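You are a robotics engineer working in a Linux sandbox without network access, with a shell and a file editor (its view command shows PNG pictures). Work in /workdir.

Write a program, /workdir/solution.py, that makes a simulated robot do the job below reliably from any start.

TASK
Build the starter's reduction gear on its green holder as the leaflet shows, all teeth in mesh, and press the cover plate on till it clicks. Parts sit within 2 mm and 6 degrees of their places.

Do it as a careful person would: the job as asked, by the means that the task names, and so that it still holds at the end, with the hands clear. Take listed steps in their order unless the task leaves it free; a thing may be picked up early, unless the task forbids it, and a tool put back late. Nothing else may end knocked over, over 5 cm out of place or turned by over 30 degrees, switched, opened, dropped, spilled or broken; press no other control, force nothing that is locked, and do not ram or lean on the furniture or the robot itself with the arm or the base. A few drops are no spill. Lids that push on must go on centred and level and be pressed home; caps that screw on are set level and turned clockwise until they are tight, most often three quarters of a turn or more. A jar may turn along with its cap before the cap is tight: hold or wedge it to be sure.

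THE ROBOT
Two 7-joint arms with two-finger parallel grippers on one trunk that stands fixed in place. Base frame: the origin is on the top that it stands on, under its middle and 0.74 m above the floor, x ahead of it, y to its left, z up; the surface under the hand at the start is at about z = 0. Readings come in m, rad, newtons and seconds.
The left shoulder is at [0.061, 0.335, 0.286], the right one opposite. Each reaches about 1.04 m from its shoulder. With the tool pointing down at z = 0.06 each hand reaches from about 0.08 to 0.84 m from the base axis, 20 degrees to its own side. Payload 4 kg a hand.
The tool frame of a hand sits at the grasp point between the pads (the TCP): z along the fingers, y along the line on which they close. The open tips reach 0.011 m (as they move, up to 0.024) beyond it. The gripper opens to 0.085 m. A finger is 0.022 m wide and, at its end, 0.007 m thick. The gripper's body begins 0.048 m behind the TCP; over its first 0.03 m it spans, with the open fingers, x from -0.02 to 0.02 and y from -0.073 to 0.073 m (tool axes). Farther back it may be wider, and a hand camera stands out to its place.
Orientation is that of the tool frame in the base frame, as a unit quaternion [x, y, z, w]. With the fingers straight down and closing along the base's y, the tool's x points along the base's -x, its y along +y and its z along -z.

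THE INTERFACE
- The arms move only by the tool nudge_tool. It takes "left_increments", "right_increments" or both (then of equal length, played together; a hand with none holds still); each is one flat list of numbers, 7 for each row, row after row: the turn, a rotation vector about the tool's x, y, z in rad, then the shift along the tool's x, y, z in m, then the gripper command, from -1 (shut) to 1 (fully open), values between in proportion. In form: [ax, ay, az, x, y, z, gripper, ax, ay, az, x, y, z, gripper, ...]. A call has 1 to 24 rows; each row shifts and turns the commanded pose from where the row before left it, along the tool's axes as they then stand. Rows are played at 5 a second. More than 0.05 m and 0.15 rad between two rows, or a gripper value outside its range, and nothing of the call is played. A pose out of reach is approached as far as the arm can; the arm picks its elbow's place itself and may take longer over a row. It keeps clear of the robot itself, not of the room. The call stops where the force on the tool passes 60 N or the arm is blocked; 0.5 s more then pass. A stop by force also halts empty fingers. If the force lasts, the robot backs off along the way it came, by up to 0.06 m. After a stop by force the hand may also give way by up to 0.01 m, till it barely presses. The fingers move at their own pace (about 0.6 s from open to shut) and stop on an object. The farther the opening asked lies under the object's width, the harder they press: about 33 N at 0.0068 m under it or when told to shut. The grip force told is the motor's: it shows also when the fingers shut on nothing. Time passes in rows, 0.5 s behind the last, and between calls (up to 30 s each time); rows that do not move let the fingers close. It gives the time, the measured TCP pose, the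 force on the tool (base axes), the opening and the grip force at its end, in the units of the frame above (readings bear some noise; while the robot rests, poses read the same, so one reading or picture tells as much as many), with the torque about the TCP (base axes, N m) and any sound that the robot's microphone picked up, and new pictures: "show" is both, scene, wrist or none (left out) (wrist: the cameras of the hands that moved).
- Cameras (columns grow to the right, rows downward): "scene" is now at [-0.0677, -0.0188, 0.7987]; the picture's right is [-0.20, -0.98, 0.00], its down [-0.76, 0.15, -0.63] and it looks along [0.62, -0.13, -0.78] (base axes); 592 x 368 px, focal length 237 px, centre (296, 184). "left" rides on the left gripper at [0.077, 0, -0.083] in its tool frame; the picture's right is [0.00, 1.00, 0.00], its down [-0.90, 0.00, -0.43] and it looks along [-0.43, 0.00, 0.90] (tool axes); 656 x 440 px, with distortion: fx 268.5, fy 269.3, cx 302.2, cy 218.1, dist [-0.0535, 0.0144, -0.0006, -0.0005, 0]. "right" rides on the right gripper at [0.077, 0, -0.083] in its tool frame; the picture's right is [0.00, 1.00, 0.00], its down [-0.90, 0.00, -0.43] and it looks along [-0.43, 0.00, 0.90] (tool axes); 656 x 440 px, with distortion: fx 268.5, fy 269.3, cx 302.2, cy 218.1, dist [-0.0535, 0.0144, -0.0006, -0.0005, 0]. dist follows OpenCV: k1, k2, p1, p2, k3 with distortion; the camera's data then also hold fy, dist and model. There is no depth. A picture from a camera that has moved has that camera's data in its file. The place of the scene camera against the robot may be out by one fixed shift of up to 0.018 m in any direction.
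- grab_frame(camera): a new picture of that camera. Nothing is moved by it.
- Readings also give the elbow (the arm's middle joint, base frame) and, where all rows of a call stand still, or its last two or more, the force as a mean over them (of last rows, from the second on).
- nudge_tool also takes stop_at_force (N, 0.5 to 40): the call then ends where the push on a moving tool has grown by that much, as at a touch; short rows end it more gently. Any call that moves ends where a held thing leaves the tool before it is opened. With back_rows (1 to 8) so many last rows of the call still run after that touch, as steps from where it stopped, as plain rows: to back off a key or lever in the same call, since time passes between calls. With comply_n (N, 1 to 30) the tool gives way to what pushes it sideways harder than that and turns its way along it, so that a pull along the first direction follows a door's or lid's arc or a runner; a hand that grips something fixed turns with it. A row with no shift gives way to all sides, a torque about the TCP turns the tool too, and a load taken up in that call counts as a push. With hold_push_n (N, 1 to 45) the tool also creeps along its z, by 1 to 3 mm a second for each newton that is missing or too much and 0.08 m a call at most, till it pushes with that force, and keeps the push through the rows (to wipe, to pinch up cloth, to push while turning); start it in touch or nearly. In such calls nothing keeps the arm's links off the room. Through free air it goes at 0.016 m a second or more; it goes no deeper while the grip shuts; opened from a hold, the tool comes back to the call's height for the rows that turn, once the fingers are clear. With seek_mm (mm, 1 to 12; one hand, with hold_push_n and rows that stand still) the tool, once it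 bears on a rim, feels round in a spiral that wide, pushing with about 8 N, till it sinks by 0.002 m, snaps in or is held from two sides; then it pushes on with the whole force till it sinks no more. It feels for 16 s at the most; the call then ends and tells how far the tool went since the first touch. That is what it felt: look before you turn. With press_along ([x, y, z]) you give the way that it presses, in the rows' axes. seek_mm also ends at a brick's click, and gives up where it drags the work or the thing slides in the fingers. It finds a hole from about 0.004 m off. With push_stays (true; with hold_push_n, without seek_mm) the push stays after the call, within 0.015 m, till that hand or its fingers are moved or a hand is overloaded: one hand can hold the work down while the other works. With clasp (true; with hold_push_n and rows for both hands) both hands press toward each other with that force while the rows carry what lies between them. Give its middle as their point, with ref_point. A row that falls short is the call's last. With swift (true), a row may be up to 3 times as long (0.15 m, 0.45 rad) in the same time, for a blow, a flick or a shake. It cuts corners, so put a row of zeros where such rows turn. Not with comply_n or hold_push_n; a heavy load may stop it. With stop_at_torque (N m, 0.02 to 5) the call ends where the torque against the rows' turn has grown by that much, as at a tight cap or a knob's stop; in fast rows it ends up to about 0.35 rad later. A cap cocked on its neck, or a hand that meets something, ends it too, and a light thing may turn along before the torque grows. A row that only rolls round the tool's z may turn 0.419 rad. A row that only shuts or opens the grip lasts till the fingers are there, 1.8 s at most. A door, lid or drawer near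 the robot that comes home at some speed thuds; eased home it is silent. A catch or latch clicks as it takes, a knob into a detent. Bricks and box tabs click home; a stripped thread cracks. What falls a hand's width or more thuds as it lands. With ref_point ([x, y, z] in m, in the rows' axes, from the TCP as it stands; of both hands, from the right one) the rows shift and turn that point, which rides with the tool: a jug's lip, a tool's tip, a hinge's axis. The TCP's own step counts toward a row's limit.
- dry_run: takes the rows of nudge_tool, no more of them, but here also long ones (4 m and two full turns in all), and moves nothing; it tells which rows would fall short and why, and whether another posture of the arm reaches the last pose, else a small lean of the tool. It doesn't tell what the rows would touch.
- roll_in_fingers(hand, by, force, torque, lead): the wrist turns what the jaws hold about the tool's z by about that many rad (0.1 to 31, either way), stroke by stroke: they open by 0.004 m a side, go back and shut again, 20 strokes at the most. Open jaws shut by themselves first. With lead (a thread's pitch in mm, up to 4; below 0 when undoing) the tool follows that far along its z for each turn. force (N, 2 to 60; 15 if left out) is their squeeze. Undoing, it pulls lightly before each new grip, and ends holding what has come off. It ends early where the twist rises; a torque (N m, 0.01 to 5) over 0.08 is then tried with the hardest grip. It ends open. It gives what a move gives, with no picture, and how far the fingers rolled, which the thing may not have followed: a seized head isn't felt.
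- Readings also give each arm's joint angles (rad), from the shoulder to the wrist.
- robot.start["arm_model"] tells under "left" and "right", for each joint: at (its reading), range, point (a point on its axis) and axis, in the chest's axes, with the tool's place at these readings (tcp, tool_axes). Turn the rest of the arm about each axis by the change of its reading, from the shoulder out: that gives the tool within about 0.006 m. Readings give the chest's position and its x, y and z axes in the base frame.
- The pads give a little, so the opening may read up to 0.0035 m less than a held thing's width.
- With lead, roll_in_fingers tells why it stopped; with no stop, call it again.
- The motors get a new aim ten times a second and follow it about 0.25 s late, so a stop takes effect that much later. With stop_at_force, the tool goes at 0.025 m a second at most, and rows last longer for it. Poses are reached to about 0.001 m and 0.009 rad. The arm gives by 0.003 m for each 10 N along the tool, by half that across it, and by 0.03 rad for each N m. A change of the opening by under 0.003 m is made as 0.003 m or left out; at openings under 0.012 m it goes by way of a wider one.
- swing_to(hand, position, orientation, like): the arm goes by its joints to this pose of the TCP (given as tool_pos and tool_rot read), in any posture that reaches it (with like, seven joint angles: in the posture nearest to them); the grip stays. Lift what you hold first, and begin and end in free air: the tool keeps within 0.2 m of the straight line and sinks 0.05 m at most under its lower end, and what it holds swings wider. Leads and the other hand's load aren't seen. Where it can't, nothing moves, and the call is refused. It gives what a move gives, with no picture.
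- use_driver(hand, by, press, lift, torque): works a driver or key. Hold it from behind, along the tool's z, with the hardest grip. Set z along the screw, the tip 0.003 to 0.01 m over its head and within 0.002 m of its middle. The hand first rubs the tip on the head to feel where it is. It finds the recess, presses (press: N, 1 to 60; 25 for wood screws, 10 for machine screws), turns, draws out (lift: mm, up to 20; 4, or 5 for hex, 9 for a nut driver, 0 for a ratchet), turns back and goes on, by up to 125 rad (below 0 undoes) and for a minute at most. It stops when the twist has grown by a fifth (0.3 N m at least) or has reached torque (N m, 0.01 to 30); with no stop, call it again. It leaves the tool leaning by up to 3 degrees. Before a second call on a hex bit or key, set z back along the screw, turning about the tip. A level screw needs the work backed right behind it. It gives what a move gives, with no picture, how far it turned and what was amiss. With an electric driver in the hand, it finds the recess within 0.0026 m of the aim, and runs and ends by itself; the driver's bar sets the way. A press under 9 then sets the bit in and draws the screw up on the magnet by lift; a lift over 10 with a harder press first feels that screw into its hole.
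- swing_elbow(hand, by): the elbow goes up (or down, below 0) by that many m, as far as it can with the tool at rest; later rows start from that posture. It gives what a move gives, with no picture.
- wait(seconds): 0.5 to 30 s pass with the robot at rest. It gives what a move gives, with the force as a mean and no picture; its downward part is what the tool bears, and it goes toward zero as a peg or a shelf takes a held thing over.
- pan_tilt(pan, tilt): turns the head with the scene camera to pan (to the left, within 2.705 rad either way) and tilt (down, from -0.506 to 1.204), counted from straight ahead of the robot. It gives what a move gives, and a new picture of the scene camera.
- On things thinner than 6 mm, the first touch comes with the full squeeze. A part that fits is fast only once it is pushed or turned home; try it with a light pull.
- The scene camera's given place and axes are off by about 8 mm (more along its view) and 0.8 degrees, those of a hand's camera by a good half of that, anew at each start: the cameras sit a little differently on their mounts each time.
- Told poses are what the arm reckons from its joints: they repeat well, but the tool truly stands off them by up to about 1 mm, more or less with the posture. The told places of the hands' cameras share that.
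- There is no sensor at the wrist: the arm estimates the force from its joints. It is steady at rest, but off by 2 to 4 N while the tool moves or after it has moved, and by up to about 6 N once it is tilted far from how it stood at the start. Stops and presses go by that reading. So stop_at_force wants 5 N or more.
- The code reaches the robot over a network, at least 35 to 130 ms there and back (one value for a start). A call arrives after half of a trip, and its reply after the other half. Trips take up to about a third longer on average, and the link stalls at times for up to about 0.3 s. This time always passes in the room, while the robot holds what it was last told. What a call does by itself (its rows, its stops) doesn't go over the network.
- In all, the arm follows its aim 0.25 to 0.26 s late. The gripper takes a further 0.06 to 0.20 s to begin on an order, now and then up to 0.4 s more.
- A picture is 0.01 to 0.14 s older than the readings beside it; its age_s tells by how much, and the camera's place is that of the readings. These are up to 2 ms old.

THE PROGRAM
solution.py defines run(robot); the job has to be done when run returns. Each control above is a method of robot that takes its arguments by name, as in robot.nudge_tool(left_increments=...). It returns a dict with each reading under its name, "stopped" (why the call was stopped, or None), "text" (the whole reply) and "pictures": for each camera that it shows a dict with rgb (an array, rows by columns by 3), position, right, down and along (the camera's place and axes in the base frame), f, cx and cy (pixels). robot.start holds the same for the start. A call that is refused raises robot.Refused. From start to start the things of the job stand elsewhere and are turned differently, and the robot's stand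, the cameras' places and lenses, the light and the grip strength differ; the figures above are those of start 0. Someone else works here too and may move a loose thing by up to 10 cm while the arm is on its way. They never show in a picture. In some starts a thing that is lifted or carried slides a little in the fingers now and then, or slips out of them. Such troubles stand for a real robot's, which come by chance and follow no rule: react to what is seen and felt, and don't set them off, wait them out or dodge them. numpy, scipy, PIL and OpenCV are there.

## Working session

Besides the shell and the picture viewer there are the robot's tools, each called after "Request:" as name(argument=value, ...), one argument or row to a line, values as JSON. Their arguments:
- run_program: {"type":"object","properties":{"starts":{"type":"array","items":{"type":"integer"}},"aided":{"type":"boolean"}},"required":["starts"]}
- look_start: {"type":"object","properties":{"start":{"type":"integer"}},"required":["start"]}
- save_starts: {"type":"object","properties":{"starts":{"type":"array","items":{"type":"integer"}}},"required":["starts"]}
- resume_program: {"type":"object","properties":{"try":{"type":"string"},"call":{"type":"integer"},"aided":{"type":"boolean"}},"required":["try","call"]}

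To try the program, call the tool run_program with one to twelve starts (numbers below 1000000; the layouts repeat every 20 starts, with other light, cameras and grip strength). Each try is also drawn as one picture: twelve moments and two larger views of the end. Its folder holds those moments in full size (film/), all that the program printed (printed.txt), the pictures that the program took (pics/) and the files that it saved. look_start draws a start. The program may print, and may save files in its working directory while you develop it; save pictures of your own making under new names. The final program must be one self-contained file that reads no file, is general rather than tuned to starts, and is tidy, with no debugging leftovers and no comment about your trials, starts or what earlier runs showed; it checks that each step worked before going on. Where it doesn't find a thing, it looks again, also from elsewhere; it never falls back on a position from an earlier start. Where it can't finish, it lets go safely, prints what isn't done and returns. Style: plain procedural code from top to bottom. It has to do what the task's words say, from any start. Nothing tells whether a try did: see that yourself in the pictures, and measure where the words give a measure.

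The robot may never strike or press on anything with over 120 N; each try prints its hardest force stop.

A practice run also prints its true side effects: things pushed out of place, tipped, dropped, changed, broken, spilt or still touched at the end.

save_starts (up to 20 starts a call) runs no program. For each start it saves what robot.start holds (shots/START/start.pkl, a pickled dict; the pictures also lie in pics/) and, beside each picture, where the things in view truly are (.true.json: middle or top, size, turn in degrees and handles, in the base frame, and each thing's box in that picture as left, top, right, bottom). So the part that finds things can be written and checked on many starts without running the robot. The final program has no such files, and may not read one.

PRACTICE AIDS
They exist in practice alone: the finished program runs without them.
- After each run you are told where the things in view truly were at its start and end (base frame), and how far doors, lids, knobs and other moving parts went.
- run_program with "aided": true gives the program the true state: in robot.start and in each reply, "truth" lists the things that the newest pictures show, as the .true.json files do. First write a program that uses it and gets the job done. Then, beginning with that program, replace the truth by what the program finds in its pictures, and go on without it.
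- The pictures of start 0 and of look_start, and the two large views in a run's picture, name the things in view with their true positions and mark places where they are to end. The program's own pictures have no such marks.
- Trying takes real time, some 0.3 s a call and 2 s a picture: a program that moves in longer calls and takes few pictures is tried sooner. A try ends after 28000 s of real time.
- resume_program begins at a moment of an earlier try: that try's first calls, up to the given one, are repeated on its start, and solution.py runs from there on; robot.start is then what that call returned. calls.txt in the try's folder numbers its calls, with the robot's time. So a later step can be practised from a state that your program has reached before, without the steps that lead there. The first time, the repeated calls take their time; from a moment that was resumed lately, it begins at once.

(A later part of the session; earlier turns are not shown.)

```bash
cd /workdir && cat src/20_motion.py src/35_room.py src/40_holder.py src/50_survey.py
```

```text
# ---------------------------------------------------------------- moving the hands

def pose(x, y, z, yaw=0.0, pitch=0.0, roll=0.0):
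    return np.array([x, y, z, yaw, pitch, roll], float)


def axes_of(q):
    return Rotation.from_euler('ZYX', q[3:]).as_matrix() @ FINGERS_DOWN


def raised(q, by):
    return q + pose(0, 0, by)


def at_height(q, z):
    return raised(q, z - q[2])


def tip_reach(width):
    """How far the finger tips stand beyond the grasp point at this opening."""
    return math.sqrt(57.5 ** 2 - (37 - (OPEN - width) / 2) ** 2) - 33


def middle_yaw(hand, xy):
    """The yaw at which the wrist is half way through its range."""
    x, y = xy[:2] - SHOULDER[hand]
    return math.atan2(y, x) + SIDE[hand] * math.pi


def measured(hand):
    """The hand's pose as read, its yaw counted on through whole turns of the wrist."""
    reply = state['reply']
    turn = Rotation.from_quat(reply[hand + '_tool_rot']).as_matrix() @ FINGERS_DOWN
    q = np.r_[np.array(reply[hand + '_tool_pos']) * 1000, Rotation.from_matrix(turn).as_euler('ZYX')]
    q[3] = nearest(q[3], middle_yaw(hand, q) - SIDE[hand] * reply[hand + '_joint angles'][6])
    return q


def opening(hand):
    return state['reply'][hand + '_width'] * 1000


def is_at(hand, q):
    return (np.abs(measured(hand) - q) < pose(2.5, 2.5, 2.5, 0.03, 0.03, 0.03)).all()


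def stations(start, poses, step, turn):
    path = [start]
    for goal in poses:
        way = goal - path[-1]
        count = max(1, math.ceil(max(np.linalg.norm(way[:3]) / step, np.abs(way[3:]).sum() / turn)))
        path += list(np.linspace(path[-1], goal, count + 1)[1:])
    return path


def increments(hand, path):
    grip = float(np.clip(2 * state['width'][hand] / OPEN - 1, -1, 1))
    rows = []
    for a, b in zip(path, path[1:]):
        back = axes_of(a).T
        rows += [*Rotation.from_matrix(back @ axes_of(b)).as_rotvec(), *(back @ (b - a)[:3] / 1000), grip]
    return {hand + '_increments': [float(value) for value in rows]}


def play(hand, path, **options):
    state['reply'] = state['robot'].nudge_tool(**increments(hand, path), **options)
    state['heard'] += ' ' + str(state['reply'].get('heard', ''))
    if not is_at(OTHER[hand], state['aim'][OTHER[hand]]):
        state['aim'][OTHER[hand]] = measured(OTHER[hand])
    return state['reply']['stopped']


def move(hand, poses, step=45.0, show='none', **options):
    """Takes the hand through the poses and tells whether it came to the last of them."""
    ahead = stations(state['aim'][hand], poses, step, 0.14)[1:]
    retries = 2
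    while ahead:
        part, ahead = ahead[:23], ahead[23:]
        stopped = play(hand, [state['aim'][hand], *part, part[-1]], show='none' if ahead else show, **options)
        here = measured(hand)
        miss = here - part[-1]
        if not stopped and is_at(hand, part[-1]):
            state['aim'][hand] = part[-1] + (0.3 if np.abs(miss).max() < 1.3 else 1) * miss
            continue
        state['aim'][hand] = here
        if stopped or not retries:
            return False
        retries -= 1
        passed = int(np.argmin([np.linalg.norm((q - here) * pose(1, 1, 1, 300, 300, 300)) for q in part]))
        ahead = stations(here, part[passed:] + ahead, 45.01, 0.1401)[1:]
    return True


def ease_arm(hand):
    """Undoes what the arm's posture does as the hand moves about: the elbow sinks, or the upper arm turns over."""
    robot, q = state['robot'], state['aim'][hand]
    _, lean, twist = state['reply'][hand + '_joint angles'][:3]
    if q[2] < SKY - 10:
        return
    if lean > 0.15 and 0.7 < abs(twist) < 1.7 or lean < -0.62 and abs(twist) > 1.2:
        state['reply'] = robot.swing_elbow(hand=hand, by=0.2)
    bearing, lean, twist, *rest = state['reply'][hand + '_joint angles']
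    half_turn = math.copysign(math.pi, twist)
    if abs(twist) > 1.7 and abs(lean) < 0.62 and abs(bearing - half_turn) < 2.6:
        move(hand, [at_height(q, max(q[2], SKY + 65))])
        try:
            state['reply'] = robot.swing_to(hand=hand, position=state['reply'][hand + '_tool_pos'],
                                            orientation=state['reply'][hand + '_tool_rot'],
                                            like=[bearing - half_turn, -lean, twist - half_turn, *rest])
        except robot.Refused:
            return
        state['aim'][hand] = measured(hand)


def reachable(hand, poses):
    path = stations(state['aim'][hand], poses, 400.0, 1.6)
    try:
        return 'every row is in reach' in state['robot'].dry_run(**increments(hand, path))['text']
    except state['robot'].Refused:
        return False


def route(hand, start, goal, height):
    """Up to the height, across to above the goal and down to it; round the hand's own shoulder, if that is near."""
    level = np.linspace(at_height(start, max(start[2], height)), at_height(goal, max(goal[2], height)), 7)
    out = level[:, :2] - SHOULDER[hand]
    radius, bearing = np.linalg.norm(out, axis=1), np.arctan2(out[:, 1], out[:, 0])
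    if radius.min() > min(280, radius[0], radius[-1]) - 5:
        return [level[0], level[-1], goal]
    bow = np.linspace((radius[0], bearing[0]), (radius[-1], bearing[-1]), 7)
    bow[1:-1, 0] = np.minimum(bow[1:-1, 0], 400)
    level[:, :2] = SHOULDER[hand] + [polar(*place) for place in bow]
    return [*level, goal]


def set_fingers(hand, width, show='none'):
    state['width'][hand] = width
    play(hand, [state['aim'][hand]] * 3, show=show)


def trim(hand, goal, tolerance, lead=(0, 0, 0)):
    """Steps the hand about till the point that it leads (in its own axes) reads this close to where it should be."""
    for _ in range(4):
        miss = moved(np.array(lead), frame(goal)) - moved(np.array(lead), frame(measured(hand)))
        if np.hypot(*miss[:2]) < tolerance:
            return
        aim = goal + pose(*(0.3 * miss[:2]), 0)
        move(hand, [raised(aim, 2), aim])


def bear_down(hand, force, slide=0, **options):
    """Pushes straight down with this force, and then slides this far while it pushes."""
    q = state['aim'][hand]
    down = [float(part) for part in axes_of(q).T @ [0, 0, -1]]
    sliding = stations(q, [q + slide], 1.5, 0.14)[1:] if np.any(slide) else []
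    play(hand, [q] * 7 + sliding, hold_push_n=force, press_along=down, **options)
    state['aim'][hand] = measured(hand)


# ---------------------------------------------------------------- keeping clear of things

def surface(thing):
    return moved(BODY[thing['form']['kind']], frame(thing['place']) @ frame(thing['form']['origin']))


def fixtures():
    return ROBOT + [moved(BODY[name], frame(state[name])) for name in ('holder', 'leaflet', 'block') if name in state]


def obstacles(but=None):
    things = [surface(thing) for thing in state['loose'] + built_things() if thing is not but]
    return np.vstack([*fixtures(), moved(BODY['wall'], frame(state['holder'])), *things])


def hand_points(q, width):
    corners = [corner for low, high in gripper_boxes(width) for corner in itertools.product(*zip(low, high))]
    return np.array(corners) @ axes_of(q).T + q[:3]


def gaps_to(bodies, points):
    """How far each of the points is from the box round each of the bodies."""
    low, high = np.min(bodies, axis=1, keepdims=True), np.max(bodies, axis=1, keepdims=True)
    return np.linalg.norm(np.maximum(np.maximum(low - points, points - high), 0), axis=2)


def room(poses, width, points, load=None, enough=0):
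    """The least gap between the points and the hand, with the points of its load, at any of the poses."""
    boxes, least = gripper_boxes(width), 100.0
    for q in poses:
        near = points[np.linalg.norm(points[:, :2] - q[:2], axis=1) < 150 + 330 * np.hypot(*q[4:])]
        from_hand = (near - q[:3]) @ axes_of(q)
        gaps = gaps_to(boxes, from_hand)
        if load is not None:  # it fills neither its box in the hand's axes nor its level one
            to_load = np.maximum(gaps_to([load @ FINGERS_DOWN], from_hand), gaps_to([moved(load, frame(q))], near))
            gaps = np.minimum(gaps, to_load)
        over_table = hand_points(q, width)[:, 2].min() - state['holder'][2]
        least = min(least, gaps.min(initial=100), 10 * (over_table - 1))
        if least < enough:
            break
    return least


def load_points():
    """The held part's surface in the hand's axes, or None."""
    return state['held'] and surface(state['held'])


def wound(hand, q):
    return np.r_[q[:3], nearest(q[3], middle_yaw(hand, q)), q[4:]]


def strain(hand, q):
    """How awkward the pose is for the arm: 0 in the middle of its range, 10 or more beyond it."""
    wrist = q[:3] - 310 * axes_of(q)[:, 2]
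    stretch = np.linalg.norm(wrist - np.r_[SHOULDER[hand], 286])
    twist = abs(q[3] - middle_yaw(hand, q))
    if not 225 < stretch < 740 or twist > 3.0:
        return 10.0
    return max(0, 300 - stretch) / 40 + max(0, stretch - 600) / 60 + 2 * max(0, twist - 1.9) + 0.05 * twist


def way_to(hand, goal, height=SKY, then=(), but=None):
    """A free way to the goal at that height: straight, by the holder, or after a step toward the holder. Or None.

    The arm has to reach all of it, and from there the further poses.
    """
    if strain(hand, goal) >= 10:
        return None
    berth = moved(BODY['leaflet'] * (1, 1.2, 1.08) - (15, 0, 0), frame(state['leaflet']))  # a touch would shift it
    start, points = state['aim'][hand], np.vstack([obstacles(but), berth])
    leave, arrive = (np.r_[state['holder'][:2], max(height, start[2], goal[2]), q[3:]] for q in (start, goal))
    for way in (route(hand, start, goal, height), route(hand, start, leave, SKY) + route(hand, arrive, goal, height),
                [start] + route(hand, start + pose(*(0.25 * (leave - start)[:2]), 0), goal, height)):
        free = room(stations(way[0], way[1:], 30, 0.3)[1:], state['width'][hand], points, load_points()) >= 1
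        if free and reachable(hand, way + list(then)):
            return way
    return None


def go(hand, goal, height=SKY, then=(), but=None, show='none'):
    """Takes the hand to the goal if there is a way, and tells whether it came there.

    A hand that finds no way on from close by the robot first goes back as it came.
    """
    ease_arm(hand)
    way, trail = way_to(hand, goal, height, then, but), state['trail'][hand]
    while way is None and trail and state['aim'][hand][0] < 80:
        move(hand, [at_height(q, max(q[2], state['aim'][hand][2])) for q in trail.pop()[::-1]])
        way = way_to(hand, goal, height, then, but)
    if way is None:
        return False
    trail.append(way)
    return move(hand, way, show=show)


def park(hand):
    """Swings the arm as far to its own side as there is room, and tells whether it is out of the way."""
    for turn in np.arange(1.3, -0.9, -0.3):
        for radius, z in ((390, 210), (330, 210), (280, 330)):
            xy = SHOULDER[hand] + polar(radius, state['holder'][3] + SIDE[hand] * turn)
            if go(hand, pose(*xy, z, middle_yaw(hand, xy) - SIDE[hand] * 1.2), z):
                return True
    return False


def take_turn(hand):
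    """Tells whether this arm may work, after getting the other one out of its way."""
    if state['at work'] != hand and park(OTHER[hand]):
        state['at work'] = hand
    return state['at work'] == hand


# ---------------------------------------------------------------- the holder and the cameras' mounts

def spot_holder(view, centre, half):
    """The holder's place (x, y, z, yaw, pitch, roll) in one picture, and how sure that is."""
    image, weight, points = overhead(view, centre, half, 30, 4)
    green = (image[..., 1] - image[..., 0] > 0.06 * image[..., 1]) & (image[..., 1] > image[..., 2]) & (weight > 0)
    amount = cv2.GaussianBlur(green.astype(np.float32), (0, 0), 9)
    if amount.max() < 0.45:
        return None, 0.0
    score, _, points = match([view], [np.vstack([arc(30, 62, 90), arc(17, 62, 50)])], points[peak(amount)], 90, 1.5)
    near, yaws = points[peak(score)], np.arange(0, TURN, 0.04)
    score, best, points = match([view], [turned(oblong(-50, 75, 60, 6, 60, 2), yaw) for yaw in yaws], near, 120, 1.5)
    cell = peak(score * (np.linalg.norm(points[..., :2] - near[:2], axis=-1) < 5))
    return fit(lambda place: [(view, placed(HOLDER, place))], [*points[cell][:2], 0, yaws[best[cell]], 0, 0],
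               [5, 5, 5, 0.05, 0.01, 0.01], (5, 3, 2, 1.5))


def calibrate(hand, views):
    """Finds how the hand's camera sits, from pictures of the holder and of the hand's own fingers."""
    spotted = [(view, *spot_holder(view, state['holder'], 120)) for view in views]
    spotted = [(view, project(view, placed(HOLDER, place)[:, :3])) for view, place, sure in spotted if sure > 0.5]
    if len(spotted) < 4:
        return False
    guess = np.r_[np.mean([view['mount'] for view, _ in spotted], axis=0), state['holder'][:4]]
    spread = np.array([6, 6, 6, 0.012, 0.012, 0.012, 30, 30, 2, 0.1])

    def misses(shift):
        numbers = guess + shift * spread
        points = placed(HOLDER, numbers[6:])[:, :3]
        return np.concatenate([0.2 * (project(mounted(view, numbers[:6]), points) - pixels).ravel()
                               for view, pixels in spotted] + [shift])

    def scene(numbers, fingers):
        pairs, outline = [], placed(HOLDER, numbers[6:])
        for view, _ in spotted:
            view = mounted(view, numbers[:6])
            pairs.append((view, outline))
            if fingers:
                pairs.append((dict(view, clear=np.ones_like(view['clear'])), in_base(FINGERS, view['tool'])))
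        return pairs

    numbers = guess + least_squares(misses, np.zeros(10), loss='soft_l1').x * spread
    numbers, _ = fit(lambda numbers: scene(numbers, False), numbers, spread * [1, 1, 1, 1, 1, 1, 1, 1, 0.01, 1])
    numbers, sure = fit(lambda numbers: scene(numbers, True), numbers, spread, (4, 3, 2, 1.5))
    if sure < 0.5:
        return False
    state['mount'][hand], state['holder seen by'][hand] = numbers[:6], numbers[6:]
    return True


# ---------------------------------------------------------------- looking about

def by_holder(x, y):
    return moved(np.array([x, y, 0]), frame(state['holder']))[:2]


def holder_for(hand):
    """The holder's place as this hand reckons it."""
    return state['holder seen by'].get(hand, state['holder'])


def floor_of(hand):
    return holder_for(hand)[2]


def camera_over(xy, z, yaw):
    """The pose at this height that brings the hand's camera right over the point."""
    return pose(*(xy[:2] + polar(77, yaw)), z, yaw)


def look(hand, q, height=SKY):
    """The picture that the hand's camera takes at the pose, or None if it doesn't get there."""
    return picture(hand) if go(hand, q, height, show='wrist') else None


def look_down(hand, xy, yaw, z=SKY, back=0):
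    """A picture of the spot from as nearly above it as the hand can; best at this yaw, and this far back."""
    for more, up in ((0, 0), (50, 0), (-30, 70), (100, 40), (160, 90)):
        for turn in (0, 0.5, -0.5, 1.1, -1.1, 1.8, -1.8, 2.6, -2.6):
            q = wound(hand, camera_over(xy[:2] - polar(back + more, yaw + turn), z + up, yaw + turn))
            view = strain(hand, q) < 2.2 and room([q], OPEN, np.vstack(ROBOT)) > 40 and look(hand, q, z)
            if view:
                return view
    return None


def look_round(hand, spot, z):
    """Pictures of the spot from three sides."""
    state['width'][hand] = OPEN
    yaw = state['aim'][hand][3]
    aside = yaw + math.copysign(1.6, middle_yaw(hand, spot) - yaw)
    views = [look_down(hand, spot, yaw, z, 28), look_down(hand, spot, yaw, z, 75), look_down(hand, spot, aside, z, 55)]
    return [view for view in views if view]


def find_holder():
    """Looks for the holder in the pictures at hand, then with the head turned this way and that."""
    views = [picture(camera) for camera in state['reply']['pictures']]
    for pan in (0.0, 0.6, -0.6, None):
        place, sure = max((spot_holder(view, (320, 0), 400) for view in views), key=lambda found: found[1])
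        if sure > 0.5:
            state['holder'] = np.r_[place[:2], 0, nearest(place[3], 0)]
            state['leaflet'] = np.r_[by_holder(150, 0), state['holder'][2:]]
            return True
        if pan is not None:
            state['reply'] = state['robot'].pan_tilt(pan=pan, tilt=1.0)
            views = [picture('scene')]
    return False


def survey(hand, wide):
    """Pictures all round the holder and of the hand's side of the table. The first also show the camera's mount."""
    side, views = SIDE[hand], []
    if not take_turn(hand):
        return []
    state['width'][hand] = OPEN
    for turn, z, back in ((-2.3, 265, 30), (-1.5, 140, 0), (-0.8, 265, -30), (0.0, 140, 60), (0.8, 265, 30),
                          (1.6, 140, 0), (2.3, 265, -30)):
        yaw = middle_yaw(hand, state['holder']) + side * turn
        views.append(look(hand, camera_over(state['holder'][:2] - polar(back, yaw), z, yaw)))
    if hand not in state['mount'] and calibrate(hand, [view for view in views if view]):
        state['holder'] = state['holder seen by'][hand]
    for q in (pose(190, side * 90, 265, side * 2.6), pose(340, side * 330, 265, side * 2.7),
              camera_over(by_holder(40, side * 280), 265, state['holder'][3] + side * TURN / 4)):
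        views.append(look(hand, wound(hand, q), 265))
    for x, y in ((30, 480), (30, 680), (-200, 680)) if wide else ():
        views.append(look_down(hand, by_holder(x, side * y), state['aim'][hand][3], 300))
    return [mounted(view, state['mount'][hand]) for view in views if view and hand in state['mount']]


def take_stock(wide=False):
    """Looks over the table and lists the loose things on it."""
    views = [view for hand in sorted(HANDS, key=lambda hand: hand != state['at work']) for view in survey(hand, wide)]
    if not views:
        return
    find_leaflet(views)
    find_block(views)
    state['loose'], centre, half = [], by_holder(-80, 0), 800 if wide else 500
    for kind in sorted(dict.fromkeys(missing()), key=lambda kind: PARTS[kind]['count'] + (kind == 'damper')):
        note(search(kind, views, centre, half), missing().count(kind) + 1)
    if not len(state['clutter']):
        note_clutter(views, centre, half)
    suspect(strangers(missing()[0], views, centre, half))


def note_clutter(views, centre, half):
    """Notes the spots where something lies that is none of the gear's parts, as far as they are known."""
    (plain, seen), points = tint_shares(views, [PLAIN, ANY], centre, half, 5, 4)
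    clutter = points[seen - plain > 0.5][:, :2]
    for kind, part in PARTS.items():
        for thing in listed_as(kind)[:part['count']]:
            clutter = clutter[np.linalg.norm(clutter - thing['place'][:2], axis=1) > extent(kind) + 15]
    state['clutter'] = clutter


def look_about(kind, spot):
    """Lists the things of this kind that two high pictures show round the spot."""
    hand = state['at work']
    state['width'][hand] = OPEN
    state['may lie'].add(kind)
    views = [look_down(hand, spot, middle_yaw(hand, spot) + turn, 240, 40) for turn in (-TURN / 4, TURN / 4)]
    views = [view for view in views if view]
    if views:
        note(search(kind, views, spot, 260), missing().count(kind) + 1)
        suspect(strangers(kind, views, spot, 260))


def suspect(things):
    """Adds to the things that are worth a closer look."""
    for thing in state['suspects']:
        if all(distance(thing['place'], new['place']) > 20 for new in things):
            things.append(thing)
    state['suspects'] = sorted((thing for thing in things if promise(thing) > 0.3), key=promise, reverse=True)[:3]


def note(things, most):
    """Adds the most promising of the things to the list. Of two that take up one spot, the surer stays."""
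    for thing in sorted(things, key=promise, reverse=True)[:most]:
        rivals = [other for other in state['loose'] if listed(thing, [other]) or listed(other, [thing])]
        if promise(thing) > 0.3 and all(other['sure'] < thing['sure'] for other in rivals):
            strike(*rivals)
            state['loose'].append(thing)


def strike(*things):
    state['loose'] = [other for other in state['loose'] if not any(other is thing for thing in things)]


def promise(thing):
    """How likely the thing is one of the gear's parts, which lie about its holder, and is to be had."""
    away, cluttered = distance(state['holder'], thing['place']), distance(state['clutter'], thing['place']) < 5
    misses = sum(distance(spot, thing['place']) < 15 for kind, spot in state['misses'] if kind == thing['form']['kind'])
    far = np.clip((away - 420) / 80, 0, 1)
    return thing['sure'] - away / 2500 - 0.2 * far - (0.15 + 0.5 * far) * cluttered - 0.15 * misses


def listed_as(kind):
    """The listed things of this kind that are worth going for, the most promising first."""
    things = [thing for thing in state['loose'] if thing['form']['kind'] == kind and promise(thing) > 0.3]
    return sorted(things, key=promise, reverse=True)


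def built(kind):
    return state['built'].count(kind)


def missing():
    return [kind for kind, part in PARTS.items() for _ in range(part['count'] - built(kind))]
```

```bash
cd /workdir && cat src/45_search.py src/47_askew.py
```

```text
# ---------------------------------------------------------------- finding things in pictures

def hidden(view, points):
    """Which of the points lie low down behind the block or the gear, as the view sees them."""
    def sight_line_at(z):
        return points + (view['eye'] - points) * (z - points[..., 2:]) / (view['eye'][2] - points[..., 2:])

    behind = np.linalg.norm(sight_line_at(75)[..., :2] - state['holder'][:2], axis=-1) < 45
    if 'block' in state:
        on_top = moved(sight_line_at(63), np.linalg.inv(frame(state['block'])))
        behind |= (np.abs(on_top[..., :2]) < (68, 33)).all(axis=-1)
    return behind & (points[..., 2] < 50)


def tint_shares(views, tints, centre, half, z, cell):
    """For each cell of the level round the centre: how much the views agree that it has each of the tints."""
    total = weights = 0
    for view in views:
        masks = np.dstack([cv2.inRange(view['tints'], *tint) for tint in tints]).astype(np.float32) / 255
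        image, weight, points = overhead(dict(view, masks=masks), centre, half, z, cell, 'masks')
        weight = (weight * np.float32([1, 0.2])[hidden(view, points).astype(int)]) ** 2
        total, weights = total + np.moveaxis(np.atleast_3d(image), 2, 0) * weight, weights + weight
    return total / np.maximum(weights, 0.002), points


def along(share, outline, cell):
    return cv2.filter2D(share, -1, stencil(outline, cell)[..., 2], borderType=cv2.BORDER_CONSTANT)


def find_leaflet(views):
    """Notes the middle of the leaflet's foot: a long line with white behind it and none before it."""
    (share,), points = tint_shares(views, [GREY], by_holder(190, 0), 340, 0, 2.5)
    near = np.linalg.norm(points[..., :2] - by_holder(190, 0), axis=-1) < 120
    best = 0.5
    for yaw in state['holder'][3] + np.arange(-0.2, 0.2, 0.02):
        behind, before = (along(share, turned(edge((x, -210, 0), (x, 210, 0), 200), yaw), 2.5) for x in (4, -4))
        score = (behind - before) * near
        if score.max() > best:
            best, state['leaflet'] = score.max(), np.r_[points[peak(score)], yaw]


def find_block(views):
    """Notes the place of the wooden block that holds the sun gear."""
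    yaws, centre = np.arange(0, TURN / 2, 0.04), by_holder(-80, 0)
    score, best, points = match(views, [turned(BLOCK, yaw) for yaw in yaws], centre, 500, 2)
    (wood,), _ = tint_shares(views, [WOOD], centre, 500, 63, 2)
    score = score * (along(wood, arc(22, 0, 60), 2) > 0.5)
    if score.max() > 0.42:
        state['block'] = np.r_[points[peak(score)][:2], 0, yaws[best[peak(score)]]]


def seen_from(name, xy):
    """The spot in the axes of the holder, the block or the leaflet."""
    return moved(np.r_[xy[:2], 0], np.linalg.inv(frame(state[name])))[:2]


def on_block(xy):
    return 'block' in state and (np.abs(seen_from('block', xy)) < (65, 30)).all()


def could_lie(xy):
    """Whether a loose thing could be at this spot: not on the holder's tower or bolts, nor on or behind the leaflet."""
    (x, y), (behind, beside) = seen_from('holder', xy), seen_from('leaflet', xy)
    on_tower, on_bolt = math.hypot(x, y) < 34, math.hypot(abs(x - 12.5) - 50.5, abs(y) - 48) < 10
    return not (on_tower or on_bolt or behind > (0 if abs(beside) < 230 else 150))


def ground(shape, xy):
    """The height of what the form would rest on at this spot, or None if it could not be there."""
    x, y = seen_from('holder', xy)
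    if not could_lie(xy):
        return None
    if shape is STANDING['sun']:
        return None if 'block' in state and np.linalg.norm(seen_from('block', xy)) > 160 else 0
    if on_block(xy) and shape['around'] < 30:
        return 63
    return 6 if -50 < x < 75 and abs(y) < 60 else 0


def patches(shape, views, centre, half):
    """Spots where the form's tint lies on bare ground as it would on the part, each with how much so."""
    cell, spots = 1.5 if half < 200 else 2.0, []
    face, around = np.vstack([arc(radius, 0, 90) for radius in shape['face']]), arc(shape['around'], 0, 90)
    levels = [(0, centre, half)]
    if 'block' in state and shape['kind'] in state['may lie']:
        levels.append((63, state['block'], 100))
    for rise, *area in levels:
        (share, *bare), points = tint_shares(views, [shape['tint'], WOOD, GREEN], *area, shape['level'] + rise, cell)
        score = along(share, face, cell) - along(share, around, cell)
        score *= np.minimum(2 * along(sum(bare), around, cell), 1)
        for spot in best_cells(score, round(min(shape['around'], 30) / cell), 0.3, 80):
            height = ground(shape, points[spot][:2])
            if height is not None and abs(height - rise) < 10:
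                spots.append((score[spot], np.r_[points[spot][:2], height]))
    return sorted(spots, key=lambda spot: -spot[0])[:10]


def stands_out(thing, view):
    """How much of a narrow band round the thing's silhouette shows bare ground."""
    body = silhouette(view, [surface(thing)])
    band = (cv2.dilate(body, np.ones((9, 9))) > cv2.dilate(body, np.ones((3, 3)))) & (view['clear'] > 0)
    bare = cv2.inRange(view['tints'], *WOOD) | cv2.inRange(view['tints'], *GREEN)
    return np.count_nonzero(bare[band]) / max(1, band.sum())


def fills(thing, view):
    """How much of the thing's body is seen to be unlike the bare table."""
    unlike_table = (cv2.inRange(view['tints'], *PLAIN) == 0) * view['clear'].astype(np.float32)
    return sample(unlike_table, project(view, surface(thing))).mean()


def sharpest(views, point, size):
    """The view that best shows a thing of this size at the point, or None."""
    def dimness(view):
        _, weight, about = overhead(view, point, size, point[2], size / 2)
        covered = (weight == 0) | hidden(view, about)
        return view['eye'][2] + 2 * np.linalg.norm(view['eye'][:2] - point[:2]) + 600 * covered.mean()

    showing = [view for view in views if overhead(view, point, 12, point[2], 12)[1].min() > 0]
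    return min(showing, default=None, key=dimness)


def flattened(outline, view, near, level):
    """The outline, if it stood near that spot, as the view throws it on the level."""
    scale = (view['eye'][2] - level) / (view['eye'][2] - outline[:, 2:3])
    under = view['eye'][:2] - near[:2]
    return np.c_[under + (outline[:, :2] - under) * scale, np.full(len(outline), level), outline[:, 3:]]


def refine(shape, views, place):
    """The form's place, fitted to the views, and how well it fits. It counts as upright unless it clearly leans."""
    def scene(place):
        return [(view, placed(shape['outline'], place)) for view in views]

    if shape['tilt']:
        place, sure = fit(scene, place, [3, 3, 1, 0.1, shape['tilt'], shape['tilt']])
        if np.hypot(*place[4:]) > 0.08:
            return place, sure
        top = moved(np.array([0, 0, shape['level']]), frame(place))
        place = pose(*top[:2], floor_of(views[0]['camera']), place[3])
    return fit(scene, place, [3, 3, 0.2 + 8 * shape['tilt'], 0.1 * bool(shape['period']), 0, 0])


def judged(shape, view, place):
    """The thing of this form that fits best from that place on, with how sure that is."""
    place, sure = refine(shape, [view], place)
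    thing = {'form': shape, 'place': place, 'sure': sure}
    if shape['around'] < 30:
        thing['sure'] *= stands_out(thing, view)
    elif shape is LYING_CARRIER:
        thing['sure'] *= 1.2  # its round edges are faint
    return thing


def pin_down(shape, view, near):
    """The thing of this form that fits best close to a spot, with how sure that is."""
    floor, size = floor_of(view['camera']) + near[2], np.abs(shape['outline'][:, :2]).max()
    cell, slack = min(max(size / 40, 0.5), 1.3), 4 + size / 2
    yaws = np.arange(0, shape['period'] or 0.01, min(0.12, 2 * cell / size))
    outlines = [flattened(placed(shape['outline'], [0, 0, floor, yaw]), view, near, shape['level'] + floor)
                for yaw in yaws]
    score, best, points = match([view], outlines, near, 1.2 * size + slack, cell)
    score = score * (np.linalg.norm(points[..., :2] - near[:2], axis=-1) < slack)
    found = [judged(shape, view, pose(*points[spot][:2], floor, yaws[best[spot]]))
             for spot in best_cells(score, 1, 0.7 * score.max() - 0.01, 3)]
    return max(found, key=lambda thing: thing['sure'])


def search(kind, views, centre, half):
    """The things of this kind that the views show round the centre, the surest first."""
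    found, wanted = [], PARTS[kind]['count'] - built(kind)
    others = [thing for thing in state['loose'] if thing['form']['kind'] != kind and thing['sure'] > 0.7]
    for shape in FORMS:
        sought = shape is STANDING[kind] or shape['kind'] == kind and kind in state['may lie']
        for share, near in patches(shape, views, centre, half) if sought else ():
            view = sharpest(views, near + [0, 0, shape['level']], extent(kind))
            if view and sum(thing['sure'] > 0.78 for thing in found) < wanted:
                thing = pin_down(shape, view, near)
                thing['sure'] *= min(1, share / 0.75) ** 0.5 * (1 if shape is STANDING[kind] else 0.9)
                found += [] if listed(thing, others) else [thing]
    found.sort(key=lambda thing: -thing['sure'])
    return [thing for k, thing in enumerate(found) if thing['sure'] > 0.45 and not listed(thing, found[:k])]


def listed(thing, things):
    """Whether one of the things takes up this one's spot."""
    bodies = (np.vstack([surface(other), other['place'][:3]]) for other in things)
    return any(distance(points, thing['place']) < 8 for points in bodies)


def tint_along(view, place, a, b):
    return sample(view['tints'], project(view, placed(edge(a, b, 5), place)[:, :3])).mean(axis=0)


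def shows_slot(view, place):
    """Whether an upright damper, seen from above, is darker in its middle than at its two ends."""
    light = [tint_along(view, place, (-2, y, 14), (2, y, 14))[2] for y in (-6, -1.5, 0, 1.5, 6)]
    return min(light[0], light[4]) - min(light[1:4]) > 0.11


def slot_angle(view, place):
    """The direction in which a lying damper's slot opens: there the table's warm tint shows through."""
    ahead, behind = (tint_along(view, place, (x, -1.5, 8), (x, 1.5, 8))[0] for x in (5, -5))
    return place[3] + (0 if ahead > behind else TURN / 2)


def is_upturned(view, place):
    """Whether a ring lies upside down: then a slanting view shows its lugs lower than its rim."""
    flush, sunk = (find_edges(view, placed(LUGS, raised(place, -by)), 1.5)[2].mean() for by in (0, 4))
    return sunk > flush + 0.1


def tooth_angle(view, place):
    """The direction of one of a planet's 18 teeth."""
    circles = np.stack([placed(arc(radius, 11.5, 180), np.r_[place[:3], 0])[:, :3] for radius in (10.4, 10.9, 11.4)])
    shade = sample(view['tones'], project(view, circles), cv2.INTER_CUBIC)[..., 2].mean(axis=0)
    return np.angle(np.sum(shade * np.exp(18j * (np.arange(180) + 0.5) * TURN / 180))) / 18


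# ---------------------------------------------------------------- finding a part that lies askew

def middle(kind):
    return np.array([0, 0, (BODY[kind][:, 2].min() + BODY[kind][:, 2].max()) / 2])


def extent(kind):
    return float(np.linalg.norm(BODY[kind] - middle(kind), axis=1).max())


@functools.cache
def aspects(kind, count=200):
    """Directions all round the part, and the outline about its middle that it shows to each of them."""
    solid, step = SOLID[kind], extent(kind) / 14
    heights, bearings = np.linspace(-0.995, 0.995, count), 2.4 * np.arange(count)
    ways = np.array([(*polar(math.sqrt(1 - z * z), bearing), z) for z, bearing in zip(heights, bearings)])
    edges, outlines = sharp_edges(solid, step), []
    for way, bearing in zip(ways, bearings):
        lines = [edges]
        for piece in (piece for piece in solid if piece['round']):
            (_, _, low), (radius, _, high) = piece['corners']
            lines += [placed(edge((*xy, low), (*xy, high), math.ceil((high - low) / step)), piece['place'])
                      for xy in (polar(radius, bearing + TURN / 4), polar(radius, bearing - TURN / 4))]
        lines = np.vstack(lines)
        lines = lines[~inside(solid, lines[:, None, :3] + np.arange(0.5, 28)[:, None] * step * way).any(axis=1)]
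        outlines.append(lines[np.linspace(0, len(lines) - 1, 96).astype(int)])
    return ways, np.array(outlines) - np.r_[middle(kind), 0, 0, 0]


def outlines_in(view, kind, centres, turns, every=1):
    """What the part shows to the view with its middle at each of the centres, turned so: points and directions."""
    (ways, outlines), back = aspects(kind), turns.inv().as_matrix()
    outline = outlines[:, ::every][np.argmax(turns.inv().apply(view['eye'] - centres) @ ways.T, axis=1)]
    return outline[..., :3] @ back, outline[..., 3:] @ back


def agreement(kind, views, fields, centres, turns, every):
    """For each of these places of the part: how well its edges follow the views' grain and keep to likely pixels."""
    total = 0
    for thing in (thing for thing in built_things() if thing['form']['kind'] == kind):
        total = total - 9 * (np.linalg.norm(centres - thing['place'][:3] - middle(kind), axis=1) < 6)
    for view, field in zip(views, fields):
        points, directions = outlines_in(view, kind, centres, turns, every)
        pixels = project(view, points + centres[:, None])
        u, v = np.moveaxis(project(view, points + centres[:, None] + 0.2 * directions) - pixels, -1, 0)
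        first, second, likely = np.moveaxis(sample(field, pixels), -1, 0)
        length = np.hypot(u, v) + 1e-6
        edges = np.sum((first * (u * u - v * v) - second * 2 * u * v) / length, axis=1) / length.sum(axis=1)
        total = total + edges + 0.5 * likely.mean(axis=1)
    return total / len(views)


def any_side(kind):
    """The part's tint, lit or in shade."""
    return {'bush': BROWN, 'cover': YELLOW}.get(kind, METAL)


def unexplained(view):
    """The view with only those pixels clear that no known thing covers."""
    things = [surface(thing) for thing in state['loose'] + built_things() if thing['sure'] > 0.75]
    known = silhouette(view, things + ROBOT + [moved(BODY['leaflet'], frame(state['leaflet']))])
    return dict(view, clear=view['clear'] * (1 - cv2.dilate(known, np.ones((5, 5)))))


def marked(view, kind, before=None):
    """Marks the pixels that may show such a part: they have its tint, and have changed since the picture before."""
    likely = cv2.inRange(view['tints'], *any_side(kind)) / np.float32(255)
    if before:
        level = moved(arc(45, 85, 12)[:, :3], frame(state['holder']))
        warp, _ = cv2.findHomography(project(before, level), project(view, level))
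        old = cv2.warpPerspective(before['tones'], warp, likely.shape[::-1])
        change = cv2.GaussianBlur(np.log((view['tones'] + 1) / (old + 1)), (0, 0), 1.2)
        change -= np.median(overhead(dict(view, change=change), state['holder'], 45, 85, 2, 'change')[0], axis=(0, 1))
        likely *= np.clip(10 * np.linalg.norm(change, axis=2) - 0.6, 0, 1)
    return dict(view, likely=cv2.dilate(cv2.GaussianBlur(likely, (0, 0), 1), np.ones((5, 5))) * view['clear'])


def locate(kind, views, spot, half, feet):
    """The part, in any attitude, that the marked views show best near the spot, its foot between the two heights.

    Many places are drawn by lot; the best of them are jolted about ever more finely, and weeded out.
    """
    random, size = np.random.default_rng(len(state['misses'])), extent(kind)
    turns = Rotation.from_quat(random.normal(size=(30000, 4)))
    below = ((BODY[kind][::7] - middle(kind)) @ turns.as_matrix()[:, 2].T).min(axis=0)
    centres = np.c_[spot[:2] + random.uniform(-half, half, (len(turns), 2)), random.uniform(*feet, len(turns)) - below]
    for slack, kept in zip(np.geomspace(size / 4, 0.25, 14), np.geomspace(1500, 12, 14).astype(int)):
        fields, every = [], 3 if kept > 100 else 1
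        for view in views:
            blur = 0.8 * slack * view['f'] / np.linalg.norm(view['eye'] - centres[0])
            field = np.dstack([grain(view['tones']) * (1 + blur / 2), view['clear']]) * view['likely'][..., None]
            fields.append(cv2.GaussianBlur(field, (0, 0), blur))
        best = np.argsort(-agreement(kind, views, fields, centres, turns, every))[:kept]
        tries = 2000 * every // kept
        jolts = random.normal(size=(kept * tries, 6)) * random.uniform(0.2, 1.2, (kept * tries, 1)) * slack
        jolts[::tries] = 0
        centres = centres[best.repeat(tries)] + jolts[:, :3]
        turns = Rotation.from_rotvec(jolts[:, 3:] * 1.3 / size) * turns[best.repeat(tries)]
        scores = agreement(kind, views, fields, centres, turns, every).reshape(kept, tries)
        best = scores.argmax(axis=1) + tries * np.arange(kept)
        centres, turns, scores = centres[best], turns[best], scores.max(axis=1)
    best = [np.argmax(scores)]
    outlines = [np.concatenate(outlines_in(view, kind, centres[best], turns[best]), axis=2)[0] for view in views]
    place, sure = fit(lambda place: [(view, placed(outline, place)) for view, outline in zip(views, outlines)],
                      [*centres[best][0], 0, 0, 0], [1, 1, 1.5, *[1.5 / size] * 3], (2, 1.5, 1.5))
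    own = frame(place) @ frame([0, 0, 0, *turns[best].as_euler('ZYX')[0]]) @ frame(-middle(kind))
    own[2, 3] += 0.7  # rounded edges make a part look smaller, and so lower, than it is
    return askew(kind, own, sure * min(1, scores.max()))


def askew(kind, own, sure):
    """The thing whose own axes lie so, in a form made for the occasion."""
    if kind in ('bush', 'planet') and own[2, 2] < 0:
        own = own @ frame([0, 0, 12, 0, 0, TURN / 2])
    place = pose(*moved(middle(kind), own)[:2], state['holder'][2])
    origin, grips = np.linalg.inv(frame(place)) @ own, []
    for points, way, width in PINCHES[kind]:
        points, way = moved(points, origin), origin[:3, :3] @ way
        top = np.average(points, axis=0, weights=np.exp(points[:, 2]))
        grips += [(*top, math.atan2(-x, y), width, math.asin(z)) for x, y, z in (way, -way) if abs(z) < 0.72]
    return {'form': {'kind': kind, 'grips': grips, 'origin': place_of(origin)}, 'place': place, 'sure': sure}


def strangers(kind, views, centre, half):
    """Things round the centre that are not listed, and have about the tint and the size of such a part."""
    size, views = extent(kind), [unexplained(view) for view in views]
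    tints = [any_side(kind), WOOD, GREEN, ANY]
    (share, wood, green, seen), points = tint_shares(views, tints, centre, half, size / 3, 2.5)
    bare, seen = (along(part, arc(size + 15, 0, 90), 2.5) for part in (wood + green, seen))
    score = cv2.GaussianBlur(share, (0, 0), size / 6) * np.clip(5 * bare / (seen + 0.05) - 2.75, 0, 1)
    things = [{'form': STANDING[kind], 'place': points[cell], 'sure': 0.6 + score[cell] / 2}
              for cell in best_cells(score, round(size / 4), 0.2, 40)]
    things = [thing for thing in things if could_lie(thing['place']) and thing['place'][0] > -40]
    return sorted((thing for thing in things if not listed(thing, state['loose'])), key=promise, reverse=True)[:3]
```

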